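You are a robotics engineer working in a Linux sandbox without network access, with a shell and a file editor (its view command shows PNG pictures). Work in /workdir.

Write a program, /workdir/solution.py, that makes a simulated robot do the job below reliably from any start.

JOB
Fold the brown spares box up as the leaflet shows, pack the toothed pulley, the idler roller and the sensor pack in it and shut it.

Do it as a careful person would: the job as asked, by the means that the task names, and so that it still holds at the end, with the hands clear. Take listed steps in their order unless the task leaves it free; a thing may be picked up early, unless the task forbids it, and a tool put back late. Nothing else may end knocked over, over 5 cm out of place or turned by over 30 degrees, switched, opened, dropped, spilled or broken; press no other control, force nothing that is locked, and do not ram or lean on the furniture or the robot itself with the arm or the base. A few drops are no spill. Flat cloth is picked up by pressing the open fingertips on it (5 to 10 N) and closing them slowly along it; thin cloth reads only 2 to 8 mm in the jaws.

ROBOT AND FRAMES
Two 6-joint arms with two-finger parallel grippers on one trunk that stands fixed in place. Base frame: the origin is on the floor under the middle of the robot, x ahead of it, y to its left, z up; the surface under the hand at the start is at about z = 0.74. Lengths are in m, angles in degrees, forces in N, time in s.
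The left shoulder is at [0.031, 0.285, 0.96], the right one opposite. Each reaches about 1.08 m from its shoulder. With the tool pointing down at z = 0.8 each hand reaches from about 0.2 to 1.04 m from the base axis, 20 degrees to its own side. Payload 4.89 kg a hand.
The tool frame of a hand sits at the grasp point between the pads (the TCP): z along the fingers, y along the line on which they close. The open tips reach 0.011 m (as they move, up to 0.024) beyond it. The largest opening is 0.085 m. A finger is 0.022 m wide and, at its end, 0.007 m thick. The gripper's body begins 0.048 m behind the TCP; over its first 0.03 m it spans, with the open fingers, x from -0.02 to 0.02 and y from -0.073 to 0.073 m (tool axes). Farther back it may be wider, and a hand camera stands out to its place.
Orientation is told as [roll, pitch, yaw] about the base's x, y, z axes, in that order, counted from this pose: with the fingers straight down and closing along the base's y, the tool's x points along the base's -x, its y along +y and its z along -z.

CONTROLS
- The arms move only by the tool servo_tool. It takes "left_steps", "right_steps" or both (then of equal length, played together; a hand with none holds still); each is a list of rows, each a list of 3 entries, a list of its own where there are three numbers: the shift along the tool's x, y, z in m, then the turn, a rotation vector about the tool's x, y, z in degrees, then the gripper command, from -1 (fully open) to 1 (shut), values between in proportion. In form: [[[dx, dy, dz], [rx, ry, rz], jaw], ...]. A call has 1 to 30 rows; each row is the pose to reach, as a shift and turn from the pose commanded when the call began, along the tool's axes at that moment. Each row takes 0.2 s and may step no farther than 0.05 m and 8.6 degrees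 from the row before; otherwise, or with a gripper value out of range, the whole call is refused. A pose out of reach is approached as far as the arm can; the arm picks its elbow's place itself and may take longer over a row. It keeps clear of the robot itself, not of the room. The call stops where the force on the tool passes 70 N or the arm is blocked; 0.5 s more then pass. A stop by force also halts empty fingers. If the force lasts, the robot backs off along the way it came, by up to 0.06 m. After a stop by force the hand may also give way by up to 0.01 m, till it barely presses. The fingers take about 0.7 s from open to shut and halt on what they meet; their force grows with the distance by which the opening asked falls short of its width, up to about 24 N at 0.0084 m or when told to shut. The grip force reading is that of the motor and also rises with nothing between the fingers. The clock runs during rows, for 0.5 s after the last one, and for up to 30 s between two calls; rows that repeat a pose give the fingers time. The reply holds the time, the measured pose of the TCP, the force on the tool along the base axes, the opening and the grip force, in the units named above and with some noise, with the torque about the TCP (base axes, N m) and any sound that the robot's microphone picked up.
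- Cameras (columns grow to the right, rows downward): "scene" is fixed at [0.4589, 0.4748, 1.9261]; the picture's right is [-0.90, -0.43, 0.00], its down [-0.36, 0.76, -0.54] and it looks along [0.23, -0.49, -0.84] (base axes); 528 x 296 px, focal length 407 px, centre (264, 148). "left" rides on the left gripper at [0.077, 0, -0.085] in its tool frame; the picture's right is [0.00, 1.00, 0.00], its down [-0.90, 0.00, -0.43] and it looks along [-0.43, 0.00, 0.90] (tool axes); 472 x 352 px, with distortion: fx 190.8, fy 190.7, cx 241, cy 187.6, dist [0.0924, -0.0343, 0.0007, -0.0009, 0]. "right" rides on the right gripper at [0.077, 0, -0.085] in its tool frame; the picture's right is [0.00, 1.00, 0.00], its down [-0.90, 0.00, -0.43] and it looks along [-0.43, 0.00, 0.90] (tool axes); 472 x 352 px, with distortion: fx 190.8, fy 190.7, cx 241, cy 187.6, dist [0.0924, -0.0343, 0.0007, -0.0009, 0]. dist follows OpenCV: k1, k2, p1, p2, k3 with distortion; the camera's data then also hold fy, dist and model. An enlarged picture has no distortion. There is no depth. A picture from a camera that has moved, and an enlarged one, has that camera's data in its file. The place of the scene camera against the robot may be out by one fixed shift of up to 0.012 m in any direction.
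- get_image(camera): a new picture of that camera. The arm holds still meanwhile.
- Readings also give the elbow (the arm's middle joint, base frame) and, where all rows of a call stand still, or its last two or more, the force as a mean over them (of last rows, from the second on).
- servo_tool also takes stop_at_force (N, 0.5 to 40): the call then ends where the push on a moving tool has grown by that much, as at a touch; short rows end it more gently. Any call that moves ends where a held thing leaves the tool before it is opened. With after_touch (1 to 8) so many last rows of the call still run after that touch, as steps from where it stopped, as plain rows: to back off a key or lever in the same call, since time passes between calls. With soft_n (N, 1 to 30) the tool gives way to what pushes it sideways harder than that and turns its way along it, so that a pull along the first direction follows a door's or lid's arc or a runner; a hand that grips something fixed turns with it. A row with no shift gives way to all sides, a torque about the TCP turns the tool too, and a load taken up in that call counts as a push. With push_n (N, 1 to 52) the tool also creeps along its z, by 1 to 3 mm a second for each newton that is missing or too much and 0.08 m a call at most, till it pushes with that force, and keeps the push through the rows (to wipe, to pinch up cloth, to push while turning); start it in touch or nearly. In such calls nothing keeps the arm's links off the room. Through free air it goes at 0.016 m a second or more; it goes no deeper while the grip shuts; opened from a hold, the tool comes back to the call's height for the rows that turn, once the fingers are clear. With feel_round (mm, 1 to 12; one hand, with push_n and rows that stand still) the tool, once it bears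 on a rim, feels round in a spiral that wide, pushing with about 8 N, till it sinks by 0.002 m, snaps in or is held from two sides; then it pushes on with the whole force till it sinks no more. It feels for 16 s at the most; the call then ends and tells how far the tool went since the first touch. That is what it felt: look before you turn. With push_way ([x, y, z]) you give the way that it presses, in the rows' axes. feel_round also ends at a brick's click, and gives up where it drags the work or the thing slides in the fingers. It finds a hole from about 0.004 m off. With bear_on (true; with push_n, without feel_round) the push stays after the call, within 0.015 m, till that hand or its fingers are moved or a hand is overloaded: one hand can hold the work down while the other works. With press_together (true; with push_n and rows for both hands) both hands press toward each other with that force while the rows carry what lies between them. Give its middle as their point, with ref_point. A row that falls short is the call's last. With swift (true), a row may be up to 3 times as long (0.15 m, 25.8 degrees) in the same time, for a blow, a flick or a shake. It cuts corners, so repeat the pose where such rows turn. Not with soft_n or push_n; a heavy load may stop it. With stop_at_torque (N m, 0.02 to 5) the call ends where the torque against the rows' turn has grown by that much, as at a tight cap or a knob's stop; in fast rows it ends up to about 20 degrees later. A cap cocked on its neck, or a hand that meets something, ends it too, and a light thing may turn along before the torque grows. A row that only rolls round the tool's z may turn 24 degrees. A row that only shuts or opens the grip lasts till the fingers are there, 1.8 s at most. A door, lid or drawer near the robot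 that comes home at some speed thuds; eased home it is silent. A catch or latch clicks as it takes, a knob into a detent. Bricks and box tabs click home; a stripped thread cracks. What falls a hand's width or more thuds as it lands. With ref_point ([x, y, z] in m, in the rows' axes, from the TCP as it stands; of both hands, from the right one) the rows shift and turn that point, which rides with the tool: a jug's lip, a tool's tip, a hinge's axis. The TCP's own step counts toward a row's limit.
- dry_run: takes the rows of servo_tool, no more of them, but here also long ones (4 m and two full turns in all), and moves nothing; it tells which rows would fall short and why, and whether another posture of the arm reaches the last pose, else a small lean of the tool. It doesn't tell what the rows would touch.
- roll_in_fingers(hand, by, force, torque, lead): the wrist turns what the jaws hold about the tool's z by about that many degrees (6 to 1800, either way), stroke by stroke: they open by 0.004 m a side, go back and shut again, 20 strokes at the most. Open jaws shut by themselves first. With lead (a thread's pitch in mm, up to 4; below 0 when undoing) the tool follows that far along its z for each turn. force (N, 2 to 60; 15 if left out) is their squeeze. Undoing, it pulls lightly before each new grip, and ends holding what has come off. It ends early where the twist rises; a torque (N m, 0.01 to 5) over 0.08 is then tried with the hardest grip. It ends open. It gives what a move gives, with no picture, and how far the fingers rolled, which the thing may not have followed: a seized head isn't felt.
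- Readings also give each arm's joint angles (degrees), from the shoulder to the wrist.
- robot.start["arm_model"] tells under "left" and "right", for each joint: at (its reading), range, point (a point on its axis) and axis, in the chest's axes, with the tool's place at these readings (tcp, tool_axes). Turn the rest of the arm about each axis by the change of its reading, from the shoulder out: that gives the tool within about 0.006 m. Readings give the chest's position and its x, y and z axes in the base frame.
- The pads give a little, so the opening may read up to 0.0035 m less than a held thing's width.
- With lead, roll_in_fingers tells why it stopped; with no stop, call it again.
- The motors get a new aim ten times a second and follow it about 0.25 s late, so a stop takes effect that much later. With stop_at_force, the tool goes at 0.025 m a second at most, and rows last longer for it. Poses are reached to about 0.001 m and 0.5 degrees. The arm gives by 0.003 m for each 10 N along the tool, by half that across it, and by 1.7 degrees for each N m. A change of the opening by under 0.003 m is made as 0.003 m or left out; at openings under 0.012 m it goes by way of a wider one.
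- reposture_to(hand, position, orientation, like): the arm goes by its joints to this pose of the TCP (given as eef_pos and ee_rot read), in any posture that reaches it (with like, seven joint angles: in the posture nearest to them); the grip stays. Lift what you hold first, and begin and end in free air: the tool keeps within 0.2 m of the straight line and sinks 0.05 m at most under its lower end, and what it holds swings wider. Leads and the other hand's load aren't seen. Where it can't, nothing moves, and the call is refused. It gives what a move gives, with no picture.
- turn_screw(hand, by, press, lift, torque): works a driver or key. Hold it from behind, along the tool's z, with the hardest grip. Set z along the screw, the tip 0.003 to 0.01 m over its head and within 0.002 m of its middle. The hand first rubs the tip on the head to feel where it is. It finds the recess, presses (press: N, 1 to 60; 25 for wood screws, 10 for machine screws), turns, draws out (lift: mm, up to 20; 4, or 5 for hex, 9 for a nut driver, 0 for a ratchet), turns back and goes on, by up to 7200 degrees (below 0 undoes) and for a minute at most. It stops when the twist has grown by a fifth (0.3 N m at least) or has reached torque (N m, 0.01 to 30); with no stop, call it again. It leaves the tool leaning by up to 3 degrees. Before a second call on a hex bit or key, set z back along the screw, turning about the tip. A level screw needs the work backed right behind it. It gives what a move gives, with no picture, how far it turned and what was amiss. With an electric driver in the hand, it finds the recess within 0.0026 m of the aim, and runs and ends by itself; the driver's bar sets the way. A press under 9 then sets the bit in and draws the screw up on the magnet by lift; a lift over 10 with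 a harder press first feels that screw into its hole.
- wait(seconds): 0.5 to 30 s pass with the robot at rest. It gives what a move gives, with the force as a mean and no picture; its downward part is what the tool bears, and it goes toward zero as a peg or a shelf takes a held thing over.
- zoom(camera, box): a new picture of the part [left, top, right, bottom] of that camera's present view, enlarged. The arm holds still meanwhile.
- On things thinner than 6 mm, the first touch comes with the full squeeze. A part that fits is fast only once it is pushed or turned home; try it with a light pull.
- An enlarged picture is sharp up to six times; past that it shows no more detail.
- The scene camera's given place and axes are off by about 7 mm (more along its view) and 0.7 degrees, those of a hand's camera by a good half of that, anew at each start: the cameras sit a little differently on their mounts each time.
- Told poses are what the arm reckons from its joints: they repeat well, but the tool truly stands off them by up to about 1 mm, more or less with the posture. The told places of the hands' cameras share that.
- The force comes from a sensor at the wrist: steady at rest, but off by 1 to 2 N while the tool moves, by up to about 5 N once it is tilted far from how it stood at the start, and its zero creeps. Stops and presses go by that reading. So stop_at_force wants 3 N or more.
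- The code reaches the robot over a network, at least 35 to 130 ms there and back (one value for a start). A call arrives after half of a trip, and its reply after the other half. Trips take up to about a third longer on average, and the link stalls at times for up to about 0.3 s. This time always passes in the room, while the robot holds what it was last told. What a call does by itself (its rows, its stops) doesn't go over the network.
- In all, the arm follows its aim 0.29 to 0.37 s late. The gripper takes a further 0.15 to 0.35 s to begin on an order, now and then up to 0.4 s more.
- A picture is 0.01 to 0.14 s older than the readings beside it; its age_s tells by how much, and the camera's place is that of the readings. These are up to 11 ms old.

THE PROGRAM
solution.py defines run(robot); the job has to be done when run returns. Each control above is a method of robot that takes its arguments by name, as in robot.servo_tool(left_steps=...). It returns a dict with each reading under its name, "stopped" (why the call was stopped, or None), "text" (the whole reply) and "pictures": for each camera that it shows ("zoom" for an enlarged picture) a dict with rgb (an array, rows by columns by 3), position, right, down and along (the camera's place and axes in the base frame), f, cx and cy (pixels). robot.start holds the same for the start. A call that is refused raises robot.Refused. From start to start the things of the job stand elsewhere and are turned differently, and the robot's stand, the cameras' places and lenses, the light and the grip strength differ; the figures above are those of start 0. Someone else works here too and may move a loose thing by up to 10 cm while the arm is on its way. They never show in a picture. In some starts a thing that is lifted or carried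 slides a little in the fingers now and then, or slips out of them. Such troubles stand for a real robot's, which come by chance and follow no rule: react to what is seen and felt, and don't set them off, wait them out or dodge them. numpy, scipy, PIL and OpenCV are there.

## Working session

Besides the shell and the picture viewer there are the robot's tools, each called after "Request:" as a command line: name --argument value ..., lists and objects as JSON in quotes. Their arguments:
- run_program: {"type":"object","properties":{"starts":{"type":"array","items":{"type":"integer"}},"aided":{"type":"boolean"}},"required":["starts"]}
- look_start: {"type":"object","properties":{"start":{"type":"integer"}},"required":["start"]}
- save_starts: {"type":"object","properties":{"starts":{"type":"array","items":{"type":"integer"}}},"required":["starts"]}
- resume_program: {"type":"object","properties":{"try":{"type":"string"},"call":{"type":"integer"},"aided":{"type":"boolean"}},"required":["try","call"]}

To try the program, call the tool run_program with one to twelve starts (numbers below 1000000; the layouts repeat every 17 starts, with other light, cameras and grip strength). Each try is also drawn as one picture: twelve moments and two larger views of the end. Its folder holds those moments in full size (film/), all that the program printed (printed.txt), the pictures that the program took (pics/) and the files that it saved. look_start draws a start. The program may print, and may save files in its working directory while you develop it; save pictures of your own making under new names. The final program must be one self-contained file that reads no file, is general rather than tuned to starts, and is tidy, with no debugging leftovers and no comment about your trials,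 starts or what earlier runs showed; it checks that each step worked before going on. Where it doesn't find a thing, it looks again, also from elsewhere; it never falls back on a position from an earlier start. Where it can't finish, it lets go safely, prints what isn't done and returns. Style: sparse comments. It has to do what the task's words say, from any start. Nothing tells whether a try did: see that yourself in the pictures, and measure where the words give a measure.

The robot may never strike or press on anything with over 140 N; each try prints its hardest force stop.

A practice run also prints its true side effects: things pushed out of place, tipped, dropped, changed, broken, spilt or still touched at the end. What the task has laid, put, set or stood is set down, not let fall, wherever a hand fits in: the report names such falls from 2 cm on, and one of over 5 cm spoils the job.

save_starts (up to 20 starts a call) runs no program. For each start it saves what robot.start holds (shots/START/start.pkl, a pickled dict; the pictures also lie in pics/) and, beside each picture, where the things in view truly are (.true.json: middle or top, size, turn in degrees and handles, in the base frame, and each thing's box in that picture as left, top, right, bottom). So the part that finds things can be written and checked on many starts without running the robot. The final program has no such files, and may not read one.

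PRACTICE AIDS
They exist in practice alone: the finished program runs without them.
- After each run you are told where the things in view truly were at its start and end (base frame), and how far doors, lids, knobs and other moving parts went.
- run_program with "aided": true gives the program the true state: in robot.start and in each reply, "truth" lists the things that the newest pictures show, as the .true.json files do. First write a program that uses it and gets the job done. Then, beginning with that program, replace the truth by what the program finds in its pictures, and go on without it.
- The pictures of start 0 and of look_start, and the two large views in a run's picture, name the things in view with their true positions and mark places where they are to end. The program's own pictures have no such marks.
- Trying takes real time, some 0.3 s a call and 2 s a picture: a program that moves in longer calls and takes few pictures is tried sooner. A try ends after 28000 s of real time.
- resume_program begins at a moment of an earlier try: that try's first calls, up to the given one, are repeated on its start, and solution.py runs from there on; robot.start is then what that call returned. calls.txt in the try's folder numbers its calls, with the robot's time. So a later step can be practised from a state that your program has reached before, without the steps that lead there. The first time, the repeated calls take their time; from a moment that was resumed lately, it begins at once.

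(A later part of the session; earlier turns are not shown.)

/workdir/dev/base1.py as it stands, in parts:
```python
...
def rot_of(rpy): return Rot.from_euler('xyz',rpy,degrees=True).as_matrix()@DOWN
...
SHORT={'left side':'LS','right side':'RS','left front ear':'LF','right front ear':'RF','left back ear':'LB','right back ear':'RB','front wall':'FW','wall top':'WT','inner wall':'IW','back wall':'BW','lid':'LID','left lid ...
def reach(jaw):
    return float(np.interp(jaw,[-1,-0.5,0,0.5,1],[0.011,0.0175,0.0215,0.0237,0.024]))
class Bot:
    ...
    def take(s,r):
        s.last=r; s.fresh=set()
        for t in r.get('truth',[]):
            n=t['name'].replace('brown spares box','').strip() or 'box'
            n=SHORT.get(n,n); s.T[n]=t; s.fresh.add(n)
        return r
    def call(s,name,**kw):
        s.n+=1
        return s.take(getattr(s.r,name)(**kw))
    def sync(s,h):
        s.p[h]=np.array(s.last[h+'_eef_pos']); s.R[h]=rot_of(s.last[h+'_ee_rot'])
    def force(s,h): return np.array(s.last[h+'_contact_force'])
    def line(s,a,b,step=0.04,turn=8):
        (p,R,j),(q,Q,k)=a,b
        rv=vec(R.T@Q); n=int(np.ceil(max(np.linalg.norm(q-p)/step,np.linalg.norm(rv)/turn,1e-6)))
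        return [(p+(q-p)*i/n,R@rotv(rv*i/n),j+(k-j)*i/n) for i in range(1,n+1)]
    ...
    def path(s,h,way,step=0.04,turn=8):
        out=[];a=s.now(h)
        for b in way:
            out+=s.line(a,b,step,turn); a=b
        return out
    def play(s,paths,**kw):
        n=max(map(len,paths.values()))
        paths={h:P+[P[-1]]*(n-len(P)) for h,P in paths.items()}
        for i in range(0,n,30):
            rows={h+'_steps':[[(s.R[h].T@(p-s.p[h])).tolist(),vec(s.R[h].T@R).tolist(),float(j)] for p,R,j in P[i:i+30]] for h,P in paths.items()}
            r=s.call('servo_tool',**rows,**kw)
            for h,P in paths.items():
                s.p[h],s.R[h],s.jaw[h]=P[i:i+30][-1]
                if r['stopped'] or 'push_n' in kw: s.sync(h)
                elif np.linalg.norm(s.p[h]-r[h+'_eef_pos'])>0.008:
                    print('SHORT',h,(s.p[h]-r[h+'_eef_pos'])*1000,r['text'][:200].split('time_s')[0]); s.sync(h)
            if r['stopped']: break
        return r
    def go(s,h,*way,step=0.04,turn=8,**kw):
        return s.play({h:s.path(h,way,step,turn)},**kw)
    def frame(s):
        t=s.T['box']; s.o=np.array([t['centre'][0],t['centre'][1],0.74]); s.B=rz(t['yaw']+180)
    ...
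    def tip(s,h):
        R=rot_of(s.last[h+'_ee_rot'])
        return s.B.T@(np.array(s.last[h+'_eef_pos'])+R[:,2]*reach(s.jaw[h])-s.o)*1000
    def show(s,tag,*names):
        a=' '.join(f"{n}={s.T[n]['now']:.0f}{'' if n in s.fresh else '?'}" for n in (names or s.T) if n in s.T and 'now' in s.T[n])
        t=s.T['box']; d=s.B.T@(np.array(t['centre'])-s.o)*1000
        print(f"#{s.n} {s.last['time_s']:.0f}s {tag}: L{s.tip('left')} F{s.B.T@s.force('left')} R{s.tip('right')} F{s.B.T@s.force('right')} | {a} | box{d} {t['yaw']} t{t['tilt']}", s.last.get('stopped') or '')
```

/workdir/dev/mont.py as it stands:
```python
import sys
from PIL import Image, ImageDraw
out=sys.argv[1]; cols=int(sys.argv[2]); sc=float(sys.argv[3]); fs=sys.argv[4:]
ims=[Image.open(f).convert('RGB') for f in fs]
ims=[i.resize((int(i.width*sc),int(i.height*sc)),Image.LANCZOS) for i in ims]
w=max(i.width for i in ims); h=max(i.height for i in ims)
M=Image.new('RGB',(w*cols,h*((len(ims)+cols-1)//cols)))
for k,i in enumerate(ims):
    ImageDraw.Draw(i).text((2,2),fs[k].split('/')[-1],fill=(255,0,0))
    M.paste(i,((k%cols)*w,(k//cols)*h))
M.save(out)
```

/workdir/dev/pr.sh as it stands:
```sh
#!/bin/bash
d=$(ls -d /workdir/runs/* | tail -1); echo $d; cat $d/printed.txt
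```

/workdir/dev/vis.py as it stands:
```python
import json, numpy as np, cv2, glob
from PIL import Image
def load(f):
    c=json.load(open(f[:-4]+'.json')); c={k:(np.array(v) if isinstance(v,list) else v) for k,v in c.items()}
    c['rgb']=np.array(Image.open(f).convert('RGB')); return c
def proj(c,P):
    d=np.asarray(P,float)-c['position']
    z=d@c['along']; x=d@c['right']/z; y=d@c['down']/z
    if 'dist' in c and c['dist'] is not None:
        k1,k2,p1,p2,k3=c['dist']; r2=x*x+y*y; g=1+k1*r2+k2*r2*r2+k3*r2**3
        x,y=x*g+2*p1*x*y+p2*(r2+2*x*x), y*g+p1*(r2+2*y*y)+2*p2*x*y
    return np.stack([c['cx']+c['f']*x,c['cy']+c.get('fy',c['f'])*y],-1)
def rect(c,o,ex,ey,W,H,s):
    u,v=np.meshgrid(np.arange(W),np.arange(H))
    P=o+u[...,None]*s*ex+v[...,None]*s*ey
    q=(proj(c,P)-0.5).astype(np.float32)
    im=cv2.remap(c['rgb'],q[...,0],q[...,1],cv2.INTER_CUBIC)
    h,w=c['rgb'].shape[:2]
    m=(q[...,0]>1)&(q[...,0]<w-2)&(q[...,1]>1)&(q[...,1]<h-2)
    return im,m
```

Request:
run_program --starts '[3]'

```text
start 3: the program crashed; ended at 8 s after 5 calls; force stops 0; side effects: none; picture: runs/004_start3/film.png
truly, at the start (base frame, m): brown spares box middle [0.65, -0.151, 0.741], turned -169.0 degrees; toothed pulley middle [0.625, 0.118, 0.75], turned -167.0 degrees; brown spares box inside top [0.65, -0.153, 0.743], turned -169.0 degrees; idler roller middle [0.855, 0.053, 0.75], turned 4.0 degrees; sensor pack middle [0.659, 0.209, 0.75], turned -80.0 degrees; brown spares box back wall middle [0.671, -0.262, 0.741], turned to -0.0 degrees (shut 90.0, open 0.0); brown spares box right back ear middle [0.555, -0.284, 0.741], turned to 0.0 degrees (shut 90.0, open 0.0); brown spares box left back ear middle [0.787, -0.24, 0.741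], turned to 0.0 degrees (shut 90.0, open 0.0); brown spares box right side middle [0.534, -0.173, 0.741], turned to 0.0 degrees (shut 90.0, open 0.0); brown spares box left side middle [0.766, -0.129, 0.741], turned to 0.0 degrees (shut 90.0, open 0.0); brown spares box lid middle [0.691, -0.368, 0.741], turned to 0.0 degrees (shut 90.0, open 0.0); brown spares box right lid wing middle [0.586, -0.392, 0.741], turned to 0.0 degrees (shut 90.0, open 0.0); brown spares box front wall middle [0.629, -0.04, 0.741], turned to -0.0 degrees (shut 90.0, open 0.0); brown spares box left lid wing middle [0.797, -0.352, 0.741], turned to 0.0 degrees (shut 90.0, open 0.0); leaflet middle [0.955, -0.231, 0.873], turned -95.0 degrees; brown spares box wall top middle [0.623, -0.01, 0.741], turned to -0.0 degrees (shut 90.0, open 0.0)
truly, at the end (base frame, m): brown spares box middle [0.65, -0.151, 0.741], turned -169.0 degrees; toothed pulley middle [0.625, 0.118, 0.75], turned -167.0 degrees; brown spares box inside top [0.65, -0.153, 0.743], turned -169.0 degrees; idler roller middle [0.855, 0.053, 0.75], turned 4.0 degrees; sensor pack middle [0.659, 0.209, 0.75], turned -80.0 degrees; brown spares box front wall middle [0.629, -0.04, 0.741], turned to -0.0 degrees (shut 90.0, open 0.0); brown spares box right side middle [0.534, -0.173, 0.741], turned to 0.0 degrees (shut 90.0, open 0.0); brown spares box wall top middle [0.623, -0.01, 0.741], turned to -0.0 degrees (shut 90.0, open 0.0); brown spares box right front ear middle [0.513, -0.062, 0.741], turned to -0.0 degrees (shut 90.0, open 0.0); brown spares box inner wall middle [0.617, 0.018, 0.741], turned to -0.0 degrees (shut 90.0, open 0.0); brown spares box left side middle [0.766, -0.129, 0.741], turned to 0.0 degrees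 (shut 90.0, open 0.0); brown spares box back wall middle [0.671, -0.262, 0.741], turned to -0.0 degrees (shut 90.0, open 0.0); brown spares box left front ear middle [0.745, -0.019, 0.741], turned to -0.0 degrees (shut 90.0, open 0.0); brown spares box right back ear middle [0.555, -0.284, 0.741], turned to 0.0 degrees (shut 90.0, open 0.0); brown spares box left back ear middle [0.787, -0.24, 0.741], turned to 0.0 degrees (shut 90.0, open 0.0); brown spares box lid middle [0.691, -0.368, 0.741], turned to 0.0 degrees (shut 90.0, open 0.0)
truly, parts that move: brown spares box back wall turns from 90 (shut) to 0 (open) degrees: -0 at the start, -0 to -0 on the way, -0 at the end; brown spares box right back ear turns from 90 (shut) to 0 (open) degrees: 0 at the start, 0 to 0 on the way, 0 at the end; brown spares box left back ear turns from 90 (shut) to 0 (open) degrees: 0 at the start, 0 to 0 on the way, 0 at the end; brown spares box right side turns from 90 (shut) to 0 (open) degrees: 0 at the start, 0 to 0 on the way, 0 at the end; brown spares box left side turns from 90 (shut) to 0 (open) degrees: 0 at the start, 0 to 0 on the way, 0 at the end; brown spares box lid turns from 90 (shut) to 0 (open) degrees: 0 at the start, 0 to 0 on the way, 0 at the end; brown spares box right lid wing turns from 90 (shut) to 0 (open) degrees: 0 at the start, 0 to 0 on the way, 0 at the end; brown spares box front wall turns from 90 (shut) to 0 (open) degrees: -0 at the start, -0 to -0 on the way, -0 at the end
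Traceback (most recent call last):
  File "solution.py", line 78, in run
    print(r['right_eef_pos'],r['right_ee_rot'],r['right_opening'],r['right_joint angles'],r["right joints allow a turn about the tool's z of"])
                                                                                          ~^^^^^^^^^^^^^^^^^^^^^^^^^^^^^^^^^^^^^^^^^^^^^^^^^^^
KeyError: "right joints allow a turn about the tool's z of"
```

```bash
cd /workdir; cat dev/base1.py > solution.py; cat >> solution.py <<'E'
def run(robot):
    b=Bot(robot); b.frame()
    b.go('right',(np.array([0.62,-0.12,0.92]),rot_of([0,0,0]),1))
    b.go('left',(np.array([0.52,0.22,1.12]),rot_of([-70,0,0]),-1))
    for yaw,jaw in ((0,1),(90,1),(90,0),(90,-1)):
        b.go('right',(np.array([0.62,-0.12,0.92]),rot_of([0,0,yaw]),jaw))
        r=b.call('wait',seconds=1.5)
        print(r['right_eef_pos'],r['right_ee_rot'],r['right_opening'],r['right_joint angles'])
        b.call('zoom',camera='left',box=[130,40,370,220])
        b.call('zoom',camera='left',box=[170,110,290,200])
E
```

```text
(no output)
```

Request:
run_program --starts '[3]' --aided true

```text
start 3: the program ran to its end; ended at 22 s after 18 calls; force stops 0; side effects: none; picture: runs/005_start3/film.png
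truly, at the start (base frame, m): brown spares box middle [0.65, -0.151, 0.741], turned -169.0 degrees; toothed pulley middle [0.625, 0.118, 0.75], turned -167.0 degrees; brown spares box inside top [0.65, -0.153, 0.743], turned -169.0 degrees; idler roller middle [0.855, 0.053, 0.75], turned 4.0 degrees; sensor pack middle [0.659, 0.209, 0.75], turned -80.0 degrees; brown spares box back wall middle [0.671, -0.262, 0.741], turned to -0.0 degrees (shut 90.0, open 0.0); brown spares box right back ear middle [0.555, -0.284, 0.741], turned to 0.0 degrees (shut 90.0, open 0.0); brown spares box left back ear middle [0.787, -0.24, 0.741], turned to 0.0 degrees (shut 90.0, open 0.0); brown spares box right side middle [0.534, -0.173, 0.741], turned to 0.0 degrees (shut 90.0, open 0.0); brown spares box left side middle [0.766, -0.129, 0.741], turned to 0.0 degrees (shut 90.0, open 0.0); brown spares box lid middle [0.691, -0.368, 0.741], turned to 0.0 degrees (shut 90.0, open 0.0); brown spares box right lid wing middle [0.586, -0.392, 0.741], turned to 0.0 degrees (shut 90.0, open 0.0); brown spares box front wall middle [0.629, -0.04, 0.741], turned to -0.0 degrees (shut 90.0, open 0.0); brown spares box left lid wing middle [0.797, -0.352, 0.741], turned to 0.0 degrees (shut 90.0, open 0.0); leaflet middle [0.955, -0.231, 0.873], turned -95.0 degrees; brown spares box wall top middle [0.623, -0.01, 0.741], turned to -0.0 degrees (shut 90.0, open 0.0)
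truly, at the end (base frame, m): brown spares box middle [0.65, -0.151, 0.741], turned -169.0 degrees; toothed pulley middle [0.625, 0.118, 0.75], turned -167.0 degrees; brown spares box inside top [0.65, -0.153, 0.743], turned -169.0 degrees; idler roller middle [0.855, 0.053, 0.75], turned 4.0 degrees; sensor pack middle [0.659, 0.209, 0.75], turned -80.0 degrees; brown spares box front wall middle [0.629, -0.04, 0.741], turned to -0.0 degrees (shut 90.0, open 0.0); brown spares box right side middle [0.534, -0.173, 0.741], turned to 0.0 degrees (shut 90.0, open 0.0); brown spares box wall top middle [0.623, -0.01, 0.741], turned to -0.0 degrees (shut 90.0, open 0.0); brown spares box right front ear middle [0.513, -0.062, 0.741], turned to -0.0 degrees (shut 90.0, open 0.0); brown spares box inner wall middle [0.617, 0.018, 0.741], turned to -0.0 degrees (shut 90.0, open 0.0); brown spares box left side middle [0.766, -0.129, 0.741], turned to 0.0 degrees (shut 90.0, open 0.0); brown spares box back wall middle [0.671, -0.262, 0.741], turned to -0.0 degrees (shut 90.0, open 0.0); brown spares box left front ear middle [0.745, -0.019, 0.741], turned to -0.0 degrees (shut 90.0, open 0.0); brown spares box right back ear middle [0.555, -0.284, 0.741], turned to 0.0 degrees (shut 90.0, open 0.0); brown spares box left back ear middle [0.787, -0.24, 0.741], turned to 0.0 degrees (shut 90.0, open 0.0); brown spares box lid middle [0.691, -0.368, 0.741], turned to 0.0 degrees (shut 90.0, open 0.0)
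truly, parts that move: brown spares box back wall turns from 90 (shut) to 0 (open) degrees: -0 at the start, -0 to -0 on the way, -0 at the end; brown spares box right back ear turns from 90 (shut) to 0 (open) degrees: 0 at the start, 0 to 0 on the way, 0 at the end; brown spares box left back ear turns from 90 (shut) to 0 (open) degrees: 0 at the start, 0 to 0 on the way, 0 at the end; brown spares box right side turns from 90 (shut) to 0 (open) degrees: 0 at the start, 0 to 0 on the way, 0 at the end; brown spares box left side turns from 90 (shut) to 0 (open) degrees: 0 at the start, 0 to 0 on the way, 0 at the end; brown spares box lid turns from 90 (shut) to 0 (open) degrees: 0 at the start, 0 to 0 on the way, 0 at the end; brown spares box right lid wing turns from 90 (shut) to 0 (open) degrees: 0 at the start, 0 to 0 on the way, 0 at the end; brown spares box front wall turns from 90 (shut) to 0 (open) degrees: -0 at the start, -0 to -0 on the way, -0 at the end
[0.6193, -0.1202, 0.92] [0.2, 0.0, -0.1] 0.0 [15.9, 24.2, 0.0, 94.0, 118.4, 89.9, 16.0]
[0.6199, -0.1198, 0.9204] [0.0, 0.0, 89.8] 0.0 [16.0, 24.4, 0.0, 93.7, 118.1, 90.0, -73.8]
[0.6199, -0.1198, 0.9204] [0.0, 0.0, 89.8] 0.043 [16.0, 24.4, 0.0, 93.7, 118.1, 90.0, -73.8]
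[0.6199, -0.1198, 0.9204] [0.0, 0.0, 89.8] 0.0847 [16.0, 24.4, 0.0, 93.7, 118.1, 90.0, -73.8]
```

```bash
cd /workdir; dev/pr.sh; d=$(ls -d runs/* | tail -1); python3 dev/mont.py pics/m.png 4 1 $d/pics/*zoom.png
```

```text
/workdir/runs/005_start3
[0.6193, -0.1202, 0.92] [0.2, 0.0, -0.1] 0.0 [15.9, 24.2, 0.0, 94.0, 118.4, 89.9, 16.0]
[0.6199, -0.1198, 0.9204] [0.0, 0.0, 89.8] 0.0 [16.0, 24.4, 0.0, 93.7, 118.1, 90.0, -73.8]
[0.6199, -0.1198, 0.9204] [0.0, 0.0, 89.8] 0.043 [16.0, 24.4, 0.0, 93.7, 118.1, 90.0, -73.8]
[0.6199, -0.1198, 0.9204] [0.0, 0.0, 89.8] 0.0847 [16.0, 24.4, 0.0, 93.7, 118.1, 90.0, -73.8]
```

View /workdir/pics/m.png

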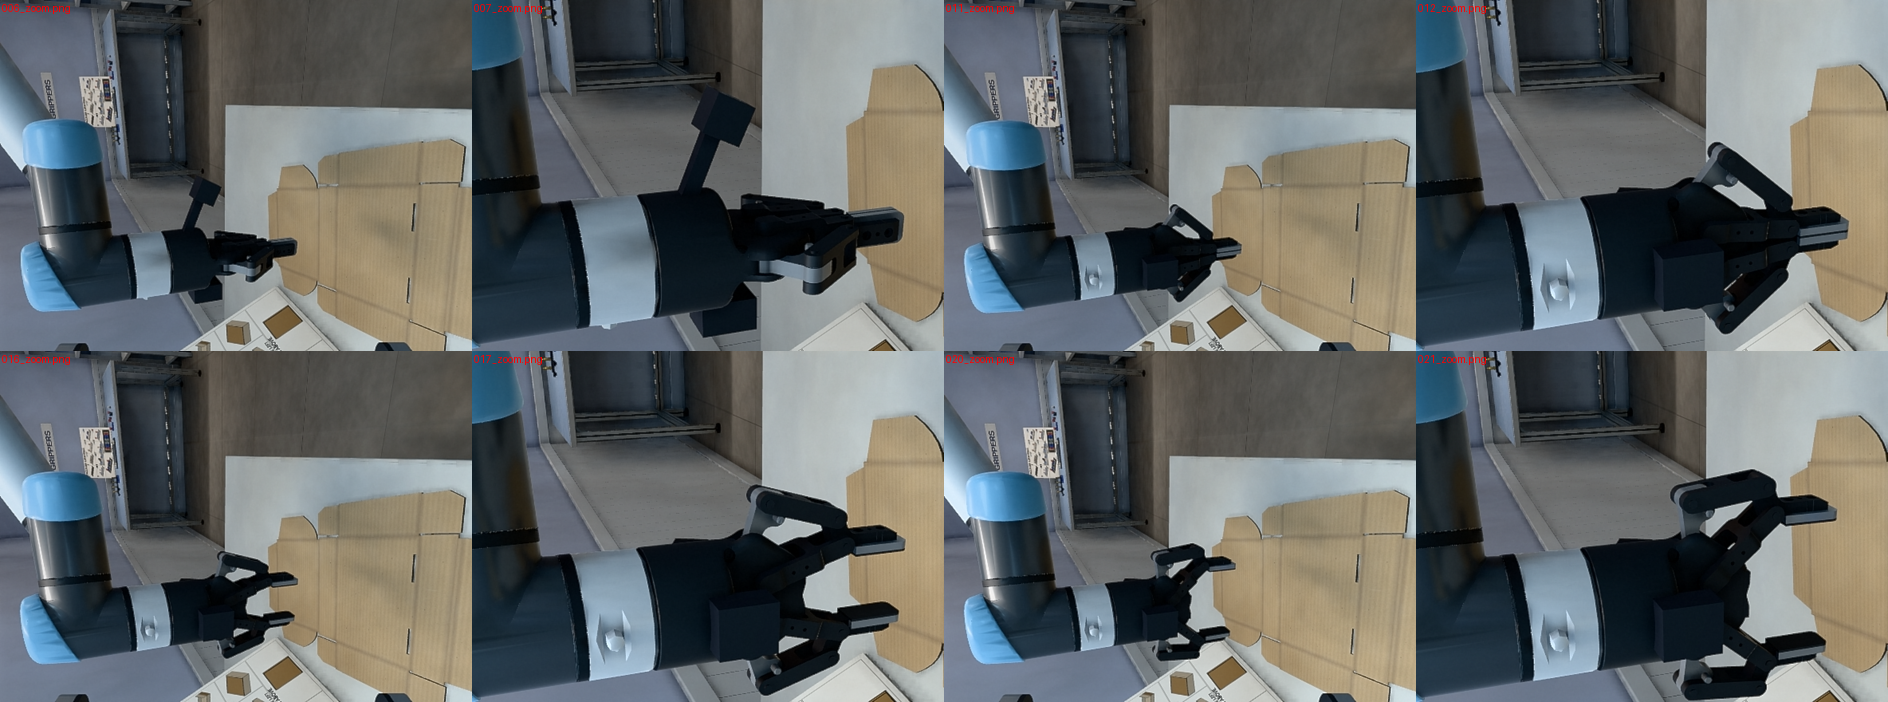

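```bash
cd /workdir; python3 - <<'E'
import sys; sys.path.insert(0,'dev')
from vis import *
fs=sorted(glob.glob('runs/005_start3/pics/*zoom.png'))
s=0.0006; W,H=int(0.26/s),int(0.42/s)
outs=[]
for k in range(4):
    o=np.array([0.62-0.13,-0.12,0.92+0.38])
    out=np.zeros((H,W,3),np.uint8)
    for f in fs[2*k:2*k+2]:
        im,m=rect(load(f),o,np.array([1,0,0]),np.array([0,0,-1]),W,H,s); out[m]=im[m]
    out=(255*(out/255.)**0.55).astype(np.uint8)
    for x in range(-12,13,2):
        u=int((0.13+x/100)/s); cv2.line(out,(u,0),(u,H),(255,80,80) if x==0 else (120,160,120)); cv2.putText(out,str(x),(u-8,12),0,0.35,(255,255,0))
    for z in range(-4,38,2):
        v=int((0.38-z/100)/s); cv2.line(out,(0,v),(W,v),(255,80,80) if z==0 else (120,160,120)); cv2.putText(out,str(z),(0,v),0,0.35,(255,255,0))
    outs.append(out)
Image.fromarray(np.hstack(outs)).save('pics/m.png')
E
```

```text
(no output)
```

View /workdir/pics/m.png

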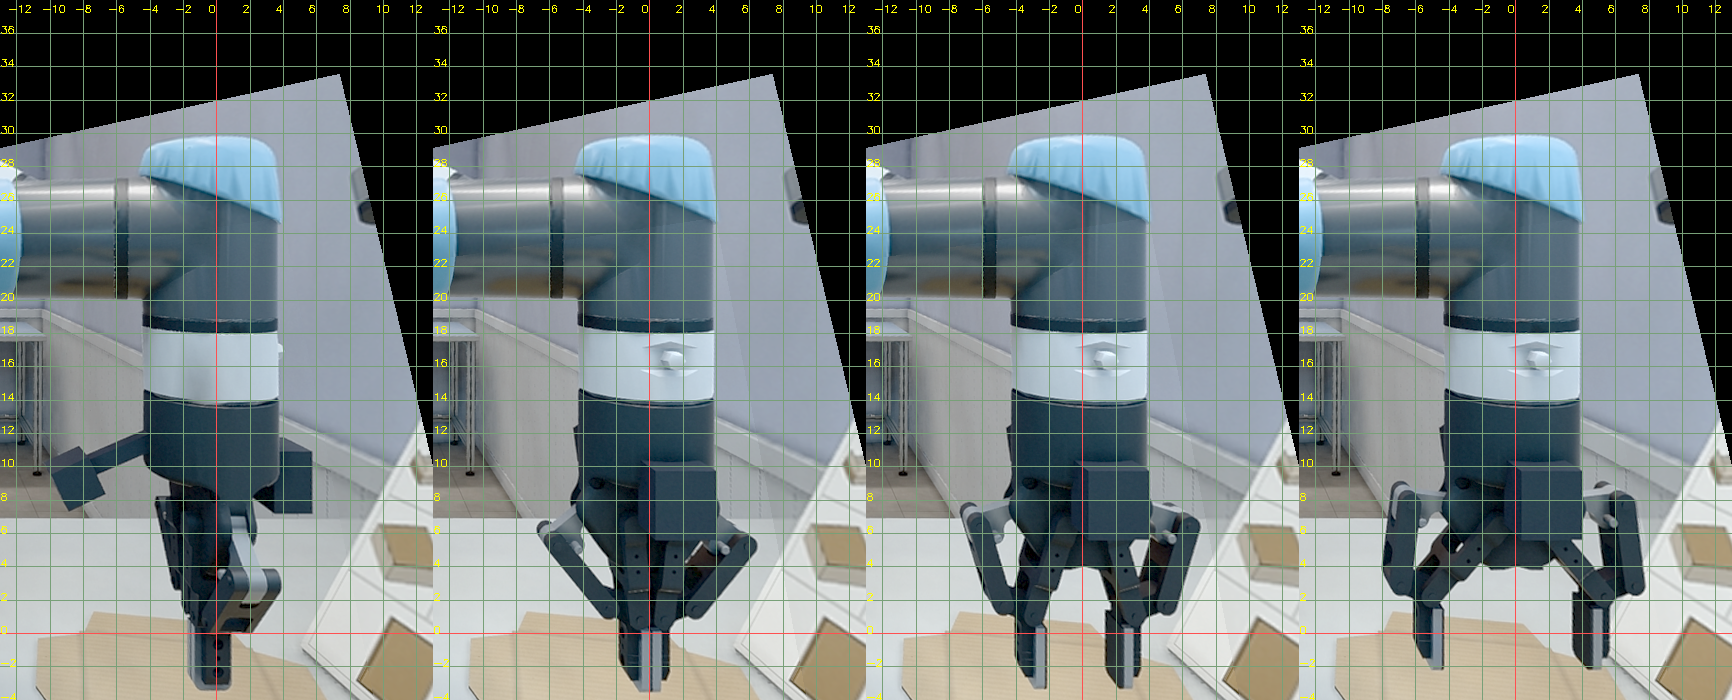

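```bash
cd /workdir
cat dev/base1.py > solution.py; cat >> solution.py <<'E'
def run(robot):
    b=Bot(robot); b.frame(); P=b.pose
    b.play({'left':b.path('left',[P((0,60,150),0,(0,25)),P((0,60,15),0,(0,25))]),'right':b.path('right',[P((-165,-20,150)),P((-165,-20,12))])})
    b.call('get_image',camera='right'); b.show('start')
    b.go('left',P((0,60,-5),0,(0,25)),step=0.002,stop_at_force=10); b.show('hold','RS')
    b.call('wait',seconds=0.5); b.show('w','RS')
    b.go('right',P((-165,-20,-5)),step=0.001,stop_at_force=3); b.show('table','RS')
    b.call('wait',seconds=0.5); b.show('w','RS')
    z=b.tip('right')[2]+abs(b.force('right')[2])*0.3
    b.go('right',P((-165,-20,z+0.5))); b.show('up','RS')
    b.go('right',P((-150,-20,z+0.5)),step=0.001,stop_at_force=4); b.show('edge','RS')
    b.call('wait',seconds=0.5); b.show('w','RS')
    x=b.tip('right')[0]
    r=-91.5-(x+11)-0.5
    for a in (3,6,10,15,20,30,40,50):
        t=np.radians(a)
        b.go('right',P((-91.5-11-r*np.cos(t),-20,z+0.5+r*np.sin(t)-a*0.1)),step=0.002); b.show(f'a{a}','RS','RF','RB')
    b.call('get_image',camera='right')
    b.go('right',P((-170,-20,30)),step=0.01); b.show('rel','RS','RF','RB')
    b.call('wait',seconds=5); b.show('w','RS')
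    b.call('get_image',camera='right')
E
```

```text
(no output)
```

Request:
run_program --starts '[3]' --aided true

```text
start 3: the program crashed; ended at 4 s after 2 calls; force stops 0; side effects: none; picture: runs/006_start3/film.png
truly, at the start (base frame, m): brown spares box middle [0.65, -0.151, 0.741], turned -169.0 degrees; toothed pulley middle [0.625, 0.118, 0.75], turned -167.0 degrees; brown spares box inside top [0.65, -0.153, 0.743], turned -169.0 degrees; idler roller middle [0.855, 0.053, 0.75], turned 4.0 degrees; sensor pack middle [0.659, 0.209, 0.75], turned -80.0 degrees; brown spares box back wall middle [0.671, -0.262, 0.741], turned to -0.0 degrees (shut 90.0, open 0.0); brown spares box right back ear middle [0.555, -0.284, 0.741], turned to 0.0 degrees (shut 90.0, open 0.0); brown spares box left back ear middle [0.787, -0.24, 0.741], turned to 0.0 degrees (shut 90.0, open 0.0); brown spares box right side middle [0.534, -0.173, 0.741], turned to 0.0 degrees (shut 90.0, open 0.0); brown spares box left side middle [0.766, -0.129, 0.741], turned to 0.0 degrees (shut 90.0, open 0.0); brown spares box lid middle [0.691, -0.368, 0.741], turned to 0.0 degrees (shut 90.0, open 0.0); brown spares box right lid wing middle [0.586, -0.392, 0.741], turned to 0.0 degrees (shut 90.0, open 0.0); brown spares box front wall middle [0.629, -0.04, 0.741], turned to -0.0 degrees (shut 90.0, open 0.0); brown spares box left lid wing middle [0.797, -0.352, 0.741], turned to 0.0 degrees (shut 90.0, open 0.0); leaflet middle [0.955, -0.231, 0.873], turned -95.0 degrees; brown spares box wall top middle [0.623, -0.01, 0.741], turned to -0.0 degrees (shut 90.0, open 0.0)
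truly, at the end (base frame, m): brown spares box middle [0.65, -0.151, 0.741], turned -169.0 degrees; toothed pulley middle [0.625, 0.118, 0.75], turned -167.0 degrees; brown spares box inside top [0.65, -0.153, 0.743], turned -169.0 degrees; idler roller middle [0.855, 0.053, 0.75], turned 4.0 degrees; sensor pack middle [0.659, 0.209, 0.75], turned -80.0 degrees; brown spares box front wall middle [0.629, -0.04, 0.741], turned to -0.0 degrees (shut 90.0, open 0.0); brown spares box right side middle [0.534, -0.173, 0.741], turned to 0.0 degrees (shut 90.0, open 0.0); brown spares box wall top middle [0.623, -0.01, 0.741], turned to -0.0 degrees (shut 90.0, open 0.0); brown spares box inner wall middle [0.617, 0.018, 0.741], turned to -0.0 degrees (shut 90.0, open 0.0); brown spares box right back ear middle [0.555, -0.284, 0.741], turned to 0.0 degrees (shut 90.0, open 0.0); brown spares box right front ear middle [0.513, -0.062, 0.741], turned to -0.0 degrees (shut 90.0, open 0.0); brown spares box left front ear middle [0.745, -0.019, 0.741], turned to -0.0 degrees (shut 90.0, open 0.0); brown spares box left side middle [0.766, -0.129, 0.741], turned to 0.0 degrees (shut 90.0, open 0.0); brown spares box back wall middle [0.671, -0.262, 0.741], turned to -0.0 degrees (shut 90.0, open 0.0); brown spares box right lid wing middle [0.586, -0.392, 0.741], turned to 0.0 degrees (shut 90.0, open 0.0); brown spares box left back ear middle [0.787, -0.24, 0.741], turned to 0.0 degrees (shut 90.0, open 0.0)
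truly, parts that move: brown spares box back wall turns from 90 (shut) to 0 (open) degrees: -0 at the start, -0 to -0 on the way, -0 at the end; brown spares box right back ear turns from 90 (shut) to 0 (open) degrees: 0 at the start, 0 to 0 on the way, 0 at the end; brown spares box left back ear turns from 90 (shut) to 0 (open) degrees: 0 at the start, 0 to 0 on the way, 0 at the end; brown spares box right side turns from 90 (shut) to 0 (open) degrees: 0 at the start, 0 to 0 on the way, 0 at the end; brown spares box left side turns from 90 (shut) to 0 (open) degrees: 0 at the start, 0 to 0 on the way, 0 at the end; brown spares box lid turns from 90 (shut) to 0 (open) degrees: 0 at the start, 0 to 0 on the way, 0 at the end; brown spares box right lid wing turns from 90 (shut) to 0 (open) degrees: 0 at the start, 0 to 0 on the way, 0 at the end; brown spares box front wall turns from 90 (shut) to 0 (open) degrees: -0 at the start, -0 to -0 on the way, -0 at the end
Traceback (most recent call last):
  File "solution.py", line 73, in run
    b.call('get_image',camera='right'); b.show('start')
                                        ~~~~~~^^^^^^^^^
  File "solution.py", line 69, in show
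    print(f"#{s.n} {s.last['time_s']:.0f}s {tag}: L{s.tip('left')} F{s.B.T@s.force('left')} R{s.tip('right')} F{s.B.T@s.force('right')} | {a} | box{d} {t['yaw']} t{t['tilt']}", s.last.get('stopped') or '')
                    ~~~~~~^^^^^^^^^^
KeyError: 'time_s'
```

```bash
cd /workdir; dev/pr.sh
```

```text
/workdir/runs/006_start3
Traceback (most recent call last):
  File "solution.py", line 73, in run
    b.call('get_image',camera='right'); b.show('start')
                                        ~~~~~~^^^^^^^^^
  File "solution.py", line 69, in show
    print(f"#{s.n} {s.last['time_s']:.0f}s {tag}: L{s.tip('left')} F{s.B.T@s.force('left')} R{s.tip('right')} F{s.B.T@s.force('right')} | {a} | box{d} {t['yaw']} t{t['tilt']}", s.last.get('stopped') or '')
                    ~~~~~~^^^^^^^^^^
KeyError: 'time_s'
```

```bash
cd /workdir; python3 - <<'E'
s=open('dev/base1.py').read()
s=s.replace("s.last=r; s.fresh=set()","s.last={**s.last,**r}; s.fresh=set()")
open('dev/base1.py','w').write(s)
s=open('solution.py').read()
s=s.replace("s.last=r; s.fresh=set()","s.last={**s.last,**r}; s.fresh=set()")
open('solution.py','w').write(s)
E
cat > dev/mock.py <<'E'
"""kinematic stand-in to catch python slips and refused rows: python3 dev/mock.py [start]"""
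import sys,pickle,json,runpy,numpy as np,io,contextlib
from scipy.spatial.transform import Rotation as Rot
D=np.diag([-1.,1,-1])
class Refused(Exception): pass
class M:
    Refused=Refused
    def __init__(s,i):
        s.start=pickle.load(open(f'/workdir/shots/{i}/start.pkl','rb'))
        T={}
        for c in('scene','left','right'):
            for t in json.load(open(f'/workdir/shots/{i}/pics/000_{c}.true.json'))['things']: T[t['name']]=t
        s.start['truth']=list(T.values()); s.s={k:v for k,v in s.start.items()}; s.calls=0
    def servo_tool(s,left_steps=None,right_steps=None,**kw):
        s.calls+=1
        json.dumps([left_steps,right_steps,kw])
        for h,rows in(('left',left_steps),('right',right_steps)):
            if not rows: continue
            assert len(rows)<=30
            q=np.zeros(3);Q=Rot.identity()
            for d,r,j in rows:
                R=Rot.from_rotvec(r,degrees=True)
                if np.linalg.norm(d-q)>0.05 or np.degrees((Q.inv()*R).magnitude())>8.6 or abs(j)>1: raise Refused(f'row {d} {r} {j}')
                q=np.array(d);Q=R
            R=Rot.from_euler('xyz',s.s[h+'_ee_rot'],degrees=True).as_matrix()@D
            s.s[h+'_eef_pos']=list(s.s[h+'_eef_pos']+R@q); s.s[h+'_ee_rot']=list(Rot.from_matrix(R@Q.as_matrix()@D).as_euler('xyz',degrees=True))
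            s.s[h+'_opening']=(1-j)*0.0425
        s.s['time_s']+=0.2*len(rows or left_steps)+0.5
        return {**s.s,'stopped':'touch' if 'stop_at_force' in kw else None}
    def wait(s,seconds): return dict(s.s)
    def dry_run(s,**k): return {'text':'','stopped':None}
    def get_image(s,camera): return {'pictures':s.start['pictures'],'truth':s.start['truth'],'text':'','stopped':None}
    def zoom(s,camera,box): return {'pictures':{'zoom':s.start['pictures'][camera]},'truth':s.start['truth'],'text':'','stopped':None}
m=M(int(sys.argv[1]) if len(sys.argv)>1 else 3)
with contextlib.redirect_stdout(io.StringIO()): runpy.run_path('/workdir/solution.py')['run'](m)
print('mock ok',m.calls,'calls',round(m.s['time_s']),'s')
E
python3 dev/mock.py
```

```text
mock ok 14 calls 25 s
```

Request:
run_program --starts '[3]' --aided true

```text
start 3: the program ran to its end; ended at 38 s after 21 calls; force stops 0; side effects: spares box is still touched; picture: runs/007_start3/film.png
truly, at the start (base frame, m): brown spares box middle [0.65, -0.151, 0.741], turned -169.0 degrees; toothed pulley middle [0.625, 0.118, 0.75], turned -167.0 degrees; brown spares box inside top [0.65, -0.153, 0.743], turned -169.0 degrees; idler roller middle [0.855, 0.053, 0.75], turned 4.0 degrees; sensor pack middle [0.659, 0.209, 0.75], turned -80.0 degrees; brown spares box back wall middle [0.671, -0.262, 0.741], turned to -0.0 degrees (shut 90.0, open 0.0); brown spares box right back ear middle [0.555, -0.284, 0.741], turned to 0.0 degrees (shut 90.0, open 0.0); brown spares box left back ear middle [0.787, -0.24, 0.741], turned to 0.0 degrees (shut 90.0, open 0.0); brown spares box right side middle [0.534, -0.173, 0.741], turned to 0.0 degrees (shut 90.0, open 0.0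); brown spares box left side middle [0.766, -0.129, 0.741], turned to 0.0 degrees (shut 90.0, open 0.0); brown spares box lid middle [0.691, -0.368, 0.741], turned to 0.0 degrees (shut 90.0, open 0.0); brown spares box right lid wing middle [0.586, -0.392, 0.741], turned to 0.0 degrees (shut 90.0, open 0.0); brown spares box front wall middle [0.629, -0.04, 0.741], turned to -0.0 degrees (shut 90.0, open 0.0); brown spares box left lid wing middle [0.797, -0.352, 0.741], turned to 0.0 degrees (shut 90.0, open 0.0); leaflet middle [0.955, -0.231, 0.873], turned -95.0 degrees; brown spares box wall top middle [0.623, -0.01, 0.741], turned to -0.0 degrees (shut 90.0, open 0.0)
truly, at the end (base frame, m): brown spares box middle [0.657, -0.15, 0.741], turned -169.0 degrees; toothed pulley middle [0.625, 0.118, 0.75], turned -167.0 degrees; brown spares box inside top [0.657, -0.152, 0.743], turned -169.0 degrees; idler roller middle [0.855, 0.053, 0.75], turned 4.0 degrees; sensor pack middle [0.659, 0.209, 0.75], turned -80.0 degrees; brown spares box front wall middle [0.636, -0.039, 0.742], turned to 0.0 degrees (shut 90.0, open 0.0); brown spares box wall top middle [0.63, -0.009, 0.742], turned to -0.0 degrees (shut 90.0, open 0.0); brown spares box right side middle [0.541, -0.172, 0.742], turned to 0.0 degrees (shut 90.0, open 0.0); brown spares box inner wall middle [0.624, 0.02, 0.742], turned to -0.0 degrees (shut 90.0, open 0.0); brown spares box right front ear middle [0.52, -0.062, 0.742], turned to 0.0 degrees (shut 90.0, open 0.0); brown spares box right back ear middle [0.562, -0.283, 0.742], turned to 0.0 degrees (shut 90.0, open 0.0); brown spares box left front ear middle [0.752, -0.017, 0.742], turned to 0.0 degrees (shut 90.0, open 0.0); brown spares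 box left side middle [0.773, -0.128, 0.741], turned to 0.0 degrees (shut 90.0, open 0.0); brown spares box back wall middle [0.678, -0.261, 0.741], turned to 0.0 degrees (shut 90.0, open 0.0); brown spares box right lid wing middle [0.594, -0.391, 0.742], turned to 0.0 degrees (shut 90.0, open 0.0); brown spares box left back ear middle [0.794, -0.238, 0.742], turned to 0.0 degrees (shut 90.0, open 0.0)
truly, parts that move: brown spares box back wall turns from 90 (shut) to 0 (open) degrees: -0 at the start, -0 to -0 on the way, 0 at the end; brown spares box right back ear turns from 90 (shut) to 0 (open) degrees: 0 at the start, 0 to 0 on the way, 0 at the end; brown spares box left back ear turns from 90 (shut) to 0 (open) degrees: 0 at the start, 0 to 0 on the way, 0 at the end; brown spares box right side turns from 90 (shut) to 0 (open) degrees: 0 at the start, 0 to 0 on the way, 0 at the end; brown spares box left side turns from 90 (shut) to 0 (open) degrees: 0 at the start, 0 to 0 on the way, 0 at the end; brown spares box lid turns from 90 (shut) to 0 (open) degrees: 0 at the start, 0 to 0 on the way, 0 at the end; brown spares box right lid wing turns from 90 (shut) to 0 (open) degrees: 0 at the start, 0 to 0 on the way, 0 at the end; brown spares box front wall turns from 90 (shut) to 0 (open) degrees: -0 at the start, -0 to -0 on the way, 0 at the end
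0.4] | RS=0 | box[0. 0. 1.] -169.0 t0 stopped in row 11 (left hand): the force on the tool changed by as much as was asked; the commanded pose now lies on the row's line, as far along as the tool got
#4 8s w: L[ 0.2 59.7  5. ] F[-1.5  0.2  1.7] R[-165.9  -19.9   12.5] F[-0.2  0.2  0.4] | RS=0 | box[0. 0. 1.] -169.0 t0 
#5 12s table: L[ 0.1 59.7  5.2] F[-1.5 -0.1  0.2] R[-166.3  -19.9   -0.4] F[-0.1 -0.5  1.1] | RS=0 | box[0. 0. 1.] -169.0 t0 stopped in row 16 (right hand): the force on the tool changed by as much as was asked; the commanded pose now lies on the row's line, as far along as the tool got
#6 13s w: L[ 0.1 59.7  5.2] F[-1.3  0.3 -0.1] R[-166.3  -19.9   -0.4] F[-0.1 -0.7  1.1] | RS=0 | box[0. 0. 1.] -169.0 t0 
#7 14s up: L[ 0.1 59.7  5.2] F[-1.3  0.1 -0.3] R[-164.4  -20.1    0.6] F[0.1 0.8 0.2] | RS=0 | box[0. 0. 1.] -169.0 t0 
#8 18s edge: L[ 0.2 59.8  5.2] F[-1.4  0.5 -0.1] R[-149.5  -19.6    0.3] F[-1.  -0.4  0.1] | RS=0 | box[ 6.1 -0.2  2. ] -169.0 t0 
#9 19s w: L[ 0.2 59.8  5.2] F[-1.5  0.9 -0.3] R[-149.5  -19.6    0.3] F[-0.9 -0.3  0.2] | RS=0 | box[ 6.1 -0.2  2. ] -169.0 t0 
#10 20s a3: L[ 0.2 59.8  5.2] F[-1.1  0.7 -0.1] R[-148.4  -20.2    2.3] F[-0.   0.5  0.1] | RS=0 RF=0 RB=0 | box[ 7.1 -0.4  1. ] -169.0 t0 
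#11 22s a6: L[ 0.2 59.8  5.2] F[-1.4  0.3 -0.2] R[-148.4  -19.7    4.7] F[ 0.2  0.1 -0.3] | RS=0 RF=0 RB=0 | box[ 7.1 -0.4  1. ] -169.0 t0 
#12 23s a10: L[ 0.2 59.8  5.2] F[-1.2  0.4 -0.3] R[-148.3  -19.9    7.4] F[ 0.4 -0.2 -1. ] | RS=0 RF=0 RB=0 | box[ 7.1 -0.4  1. ] -169.0 t0 
#13 24s a15: L[ 0.2 59.8  5.3] F[-1.3  0.7 -0.2] R[-146.9  -19.9   10.9] F[ 0.6 -0.8 -0.4] | RS=0 RF=0 RB=0 | box[ 7.1 -0.4  1. ] -169.0 t0 
#14 25s a20: L[ 0.2 59.8  5.2] F[-1.3  0.7 -0.2] R[-145.7  -19.5   14.4] F[-0.  -0.2  0. ] | RS=0 RF=0 RB=0 | box[ 7.1 -0.4  1. ] -169.0 t0 
#15 27s a30: L[ 0.2 59.8  5.2] F[-1.4  0.8 -0.2] R[-142.   -19.8   20.1] F[-0.2 -0.3  0.1] | RS=0 RF=0 RB=0 | box[ 7.1 -0.4  1. ] -169.0 t0 
#16 28s a40: L[ 0.2 59.8  5.2] F[-1.6  0.6 -0.1] R[-137.6  -19.9   25.9] F[-0.1 -0.4  0.7] | RS=0 RF=0 RB=0 | box[ 7.1 -0.4  1. ] -169.0 t0 
#17 30s a50: L[ 0.2 59.8  5.2] F[-1.5  0.7 -0.1] R[-132.   -20.2   30.8] F[-0.3  0.4  0. ] | RS=0 RF=0 RB=0 | box[ 7.1 -0.4  1. ] -169.0 t0 
#19 32s rel: L[ 0.2 59.8  5.2] F[-1.2  0.5 -0.2] R[-169.6  -20.1   29.9] F[ 0.1 -0.   0.1] | RS=0 RF=0 RB=0 | box[ 7.1 -0.4  1. ] -169.0 t0 
#20 38s w: L[ 0.1 59.7  5.2] F[-1.3  0.6 -0.2] R[-169.5  -20.1   29.7] F[0. 0. 0.] | RS=0 | box[ 7.1 -0.4  1. ] -169.0 t0
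```

```bash
cd /workdir; dev/pr.sh
```

```text
/workdir/runs/007_start3
#2 4s start: L[ 0.3 60.  15.3] F[-1.5  0.7 -1. ] R[-165.8  -19.8   12.4] F[-0.5  0.1  0.7] | BW=-0 RB=0 LB=0 RS=0 LS=0 LID=0? RW=0 FW=-0 LW=0? WT=-0 IW=-0 LF=-0 RF=-0 | box[0. 0. 1.] -169.0 t0 
#3 7s hold: L[ 0.1 59.7  5. ] F[-1.8  0.5  1.4] R[-165.9  -19.9   12.5] F[-0.2 -0.1  0.4] | RS=0 | box[0. 0. 1.] -169.0 t0 stopped in row 11 (left hand): the force on the tool changed by as much as was asked; the commanded pose now lies on the row's line, as far along as the tool got
#4 8s w: L[ 0.2 59.7  5. ] F[-1.5  0.2  1.7] R[-165.9  -19.9   12.5] F[-0.2  0.2  0.4] | RS=0 | box[0. 0. 1.] -169.0 t0 
#5 12s table: L[ 0.1 59.7  5.2] F[-1.5 -0.1  0.2] R[-166.3  -19.9   -0.4] F[-0.1 -0.5  1.1] | RS=0 | box[0. 0. 1.] -169.0 t0 stopped in row 16 (right hand): the force on the tool changed by as much as was asked; the commanded pose now lies on the row's line, as far along as the tool got
#6 13s w: L[ 0.1 59.7  5.2] F[-1.3  0.3 -0.1] R[-166.3  -19.9   -0.4] F[-0.1 -0.7  1.1] | RS=0 | box[0. 0. 1.] -169.0 t0 
#7 14s up: L[ 0.1 59.7  5.2] F[-1.3  0.1 -0.3] R[-164.4  -20.1    0.6] F[0.1 0.8 0.2] | RS=0 | box[0. 0. 1.] -169.0 t0 
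#8 18s edge: L[ 0.2 59.8  5.2] F[-1.4  0.5 -0.1] R[-149.5  -19.6    0.3] F[-1.  -0.4  0.1] | RS=0 | box[ 6.1 -0.2  2. ] -169.0 t0 
#9 19s w: L[ 0.2 59.8  5.2] F[-1.5  0.9 -0.3] R[-149.5  -19.6    0.3] F[-0.9 -0.3  0.2] | RS=0 | box[ 6.1 -0.2  2. ] -169.0 t0 
#10 20s a3: L[ 0.2 59.8  5.2] F[-1.1  0.7 -0.1] R[-148.4  -20.2    2.3] F[-0.   0.5  0.1] | RS=0 RF=0 RB=0 | box[ 7.1 -0.4  1. ] -169.0 t0 
#11 22s a6: L[ 0.2 59.8  5.2] F[-1.4  0.3 -0.2] R[-148.4  -19.7    4.7] F[ 0.2  0.1 -0.3] | RS=0 RF=0 RB=0 | box[ 7.1 -0.4  1. ] -169.0 t0 
#12 23s a10: L[ 0.2 59.8  5.2] F[-1.2  0.4 -0.3] R[-148.3  -19.9    7.4] F[ 0.4 -0.2 -1. ] | RS=0 RF=0 RB=0 | box[ 7.1 -0.4  1. ] -169.0 t0 
#13 24s a15: L[ 0.2 59.8  5.3] F[-1.3  0.7 -0.2] R[-146.9  -19.9   10.9] F[ 0.6 -0.8 -0.4] | RS=0 RF=0 RB=0 | box[ 7.1 -0.4  1. ] -169.0 t0 
#14 25s a20: L[ 0.2 59.8  5.2] F[-1.3  0.7 -0.2] R[-145.7  -19.5   14.4] F[-0.  -0.2  0. ] | RS=0 RF=0 RB=0 | box[ 7.1 -0.4  1. ] -169.0 t0 
#15 27s a30: L[ 0.2 59.8  5.2] F[-1.4  0.8 -0.2] R[-142.   -19.8   20.1] F[-0.2 -0.3  0.1] | RS=0 RF=0 RB=0 | box[ 7.1 -0.4  1. ] -169.0 t0 
#16 28s a40: L[ 0.2 59.8  5.2] F[-1.6  0.6 -0.1] R[-137.6  -19.9   25.9] F[-0.1 -0.4  0.7] | RS=0 RF=0 RB=0 | box[ 7.1 -0.4  1. ] -169.0 t0 
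#17 30s a50: L[ 0.2 59.8  5.2] F[-1.5  0.7 -0.1] R[-132.   -20.2   30.8] F[-0.3  0.4  0. ] | RS=0 RF=0 RB=0 | box[ 7.1 -0.4  1. ] -169.0 t0 
#19 32s rel: L[ 0.2 59.8  5.2] F[-1.2  0.5 -0.2] R[-169.6  -20.1   29.9] F[ 0.1 -0.   0.1] | RS=0 RF=0 RB=0 | box[ 7.1 -0.4  1. ] -169.0 t0 
#20 38s w: L[ 0.1 59.7  5.2] F[-1.3  0.6 -0.2] R[-169.5  -20.1   29.7] F[0. 0. 0.] | RS=0 | box[ 7.1 -0.4  1. ] -169.0 t0 
```

```bash
cd /workdir; python3 - <<'E'
s=open('dev/base1.py').read()
s=s.replace("""        print(f"#{s.n}""","""        log(f"#{s.n}""").replace("s.last.get('stopped') or '')","(s.last.get('stopped') or '')[:22],s.sound())").replace("print('SHORT'","log('SHORT'")
s=s.replace("def reach(jaw)","""LOG=open('log.txt','w')
def log(*a): print(*a,file=LOG,flush=True)
def reach(jaw)""")
s=s.replace("""        s.n+=1
        return s.take(getattr(s.r,name)(**kw))""","""        s.n+=1
        r=s.take(getattr(s.r,name)(**kw))
        for k in r:
            if 'sound' in k or 'hear' in k or 'mic' in k: s.snd=getattr(s,'snd','')+f' [{k}:{r[k]}]'
        if r['stopped'] and 'as was asked' not in r['stopped']: log('STOP',r['stopped'])
        return r
    def sound(s):
        t=getattr(s,'snd',''); s.snd=''; return t
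    def shift(s,h,d,**kw):
        return s.go(h,(s.p[h]+s.B@np.array(d,float)/1000,s.R[h],s.jaw[h]),**kw)""")
open('dev/base1.py','w').write(s)
E
cat > dev/mk.sh <<'E'
#!/bin/bash
cd /workdir; cat dev/base1.py - > solution.py; python3 dev/mock.py
E
chmod +x dev/mk.sh; dev/mk.sh <<'E'
def run(robot):
    b=Bot(robot); b.frame(); P=b.pose
    b.play({'left':b.path('left',[P((0,60,150),0,(0,25)),P((0,60,15),0,(0,25))]),'right':b.path('right',[P((-165,-20,150)),P((-165,-20,12))])})
    b.call('get_image',camera='right')
    b.go('left',P((0,60,-5),0,(0,25)),step=0.002,stop_at_force=5)
    b.shift('left',(0,0,-5),step=0.002); b.show('hold','RS')
    b.go('right',P((-165,-20,-5)),step=0.001,stop_at_force=3); b.show('table','RS')
    z=b.tip('right')[2]
    b.go('right',P((-160,-20,z+0.7))); b.show('up','RS')
    b.go('right',P((-150,-20,z+0.7)),step=0.001,stop_at_force=4); b.show('edge','RS')
    x=b.tip('right')[0]
    r=-91.5-(x+11)-1.5
    for a in (0,3,6,10,15,20,30,40,50):
        t=np.radians(a)
        b.go('right',P((-91.5-11-r*np.cos(t),-20,z+0.7+r*np.sin(t)-a*0.05)),step=0.002); b.show(f'a{a}','RS','RF','RB')
    b.call('get_image',camera='right')
    b.go('right',P((-170,-20,30)),step=0.01); b.show('rel','RS','RF','RB')
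    b.call('wait',seconds=5); b.show('w','RS')
    b.call('get_image',camera='right')
E
```

```text
mock ok 16 calls 25 s
```

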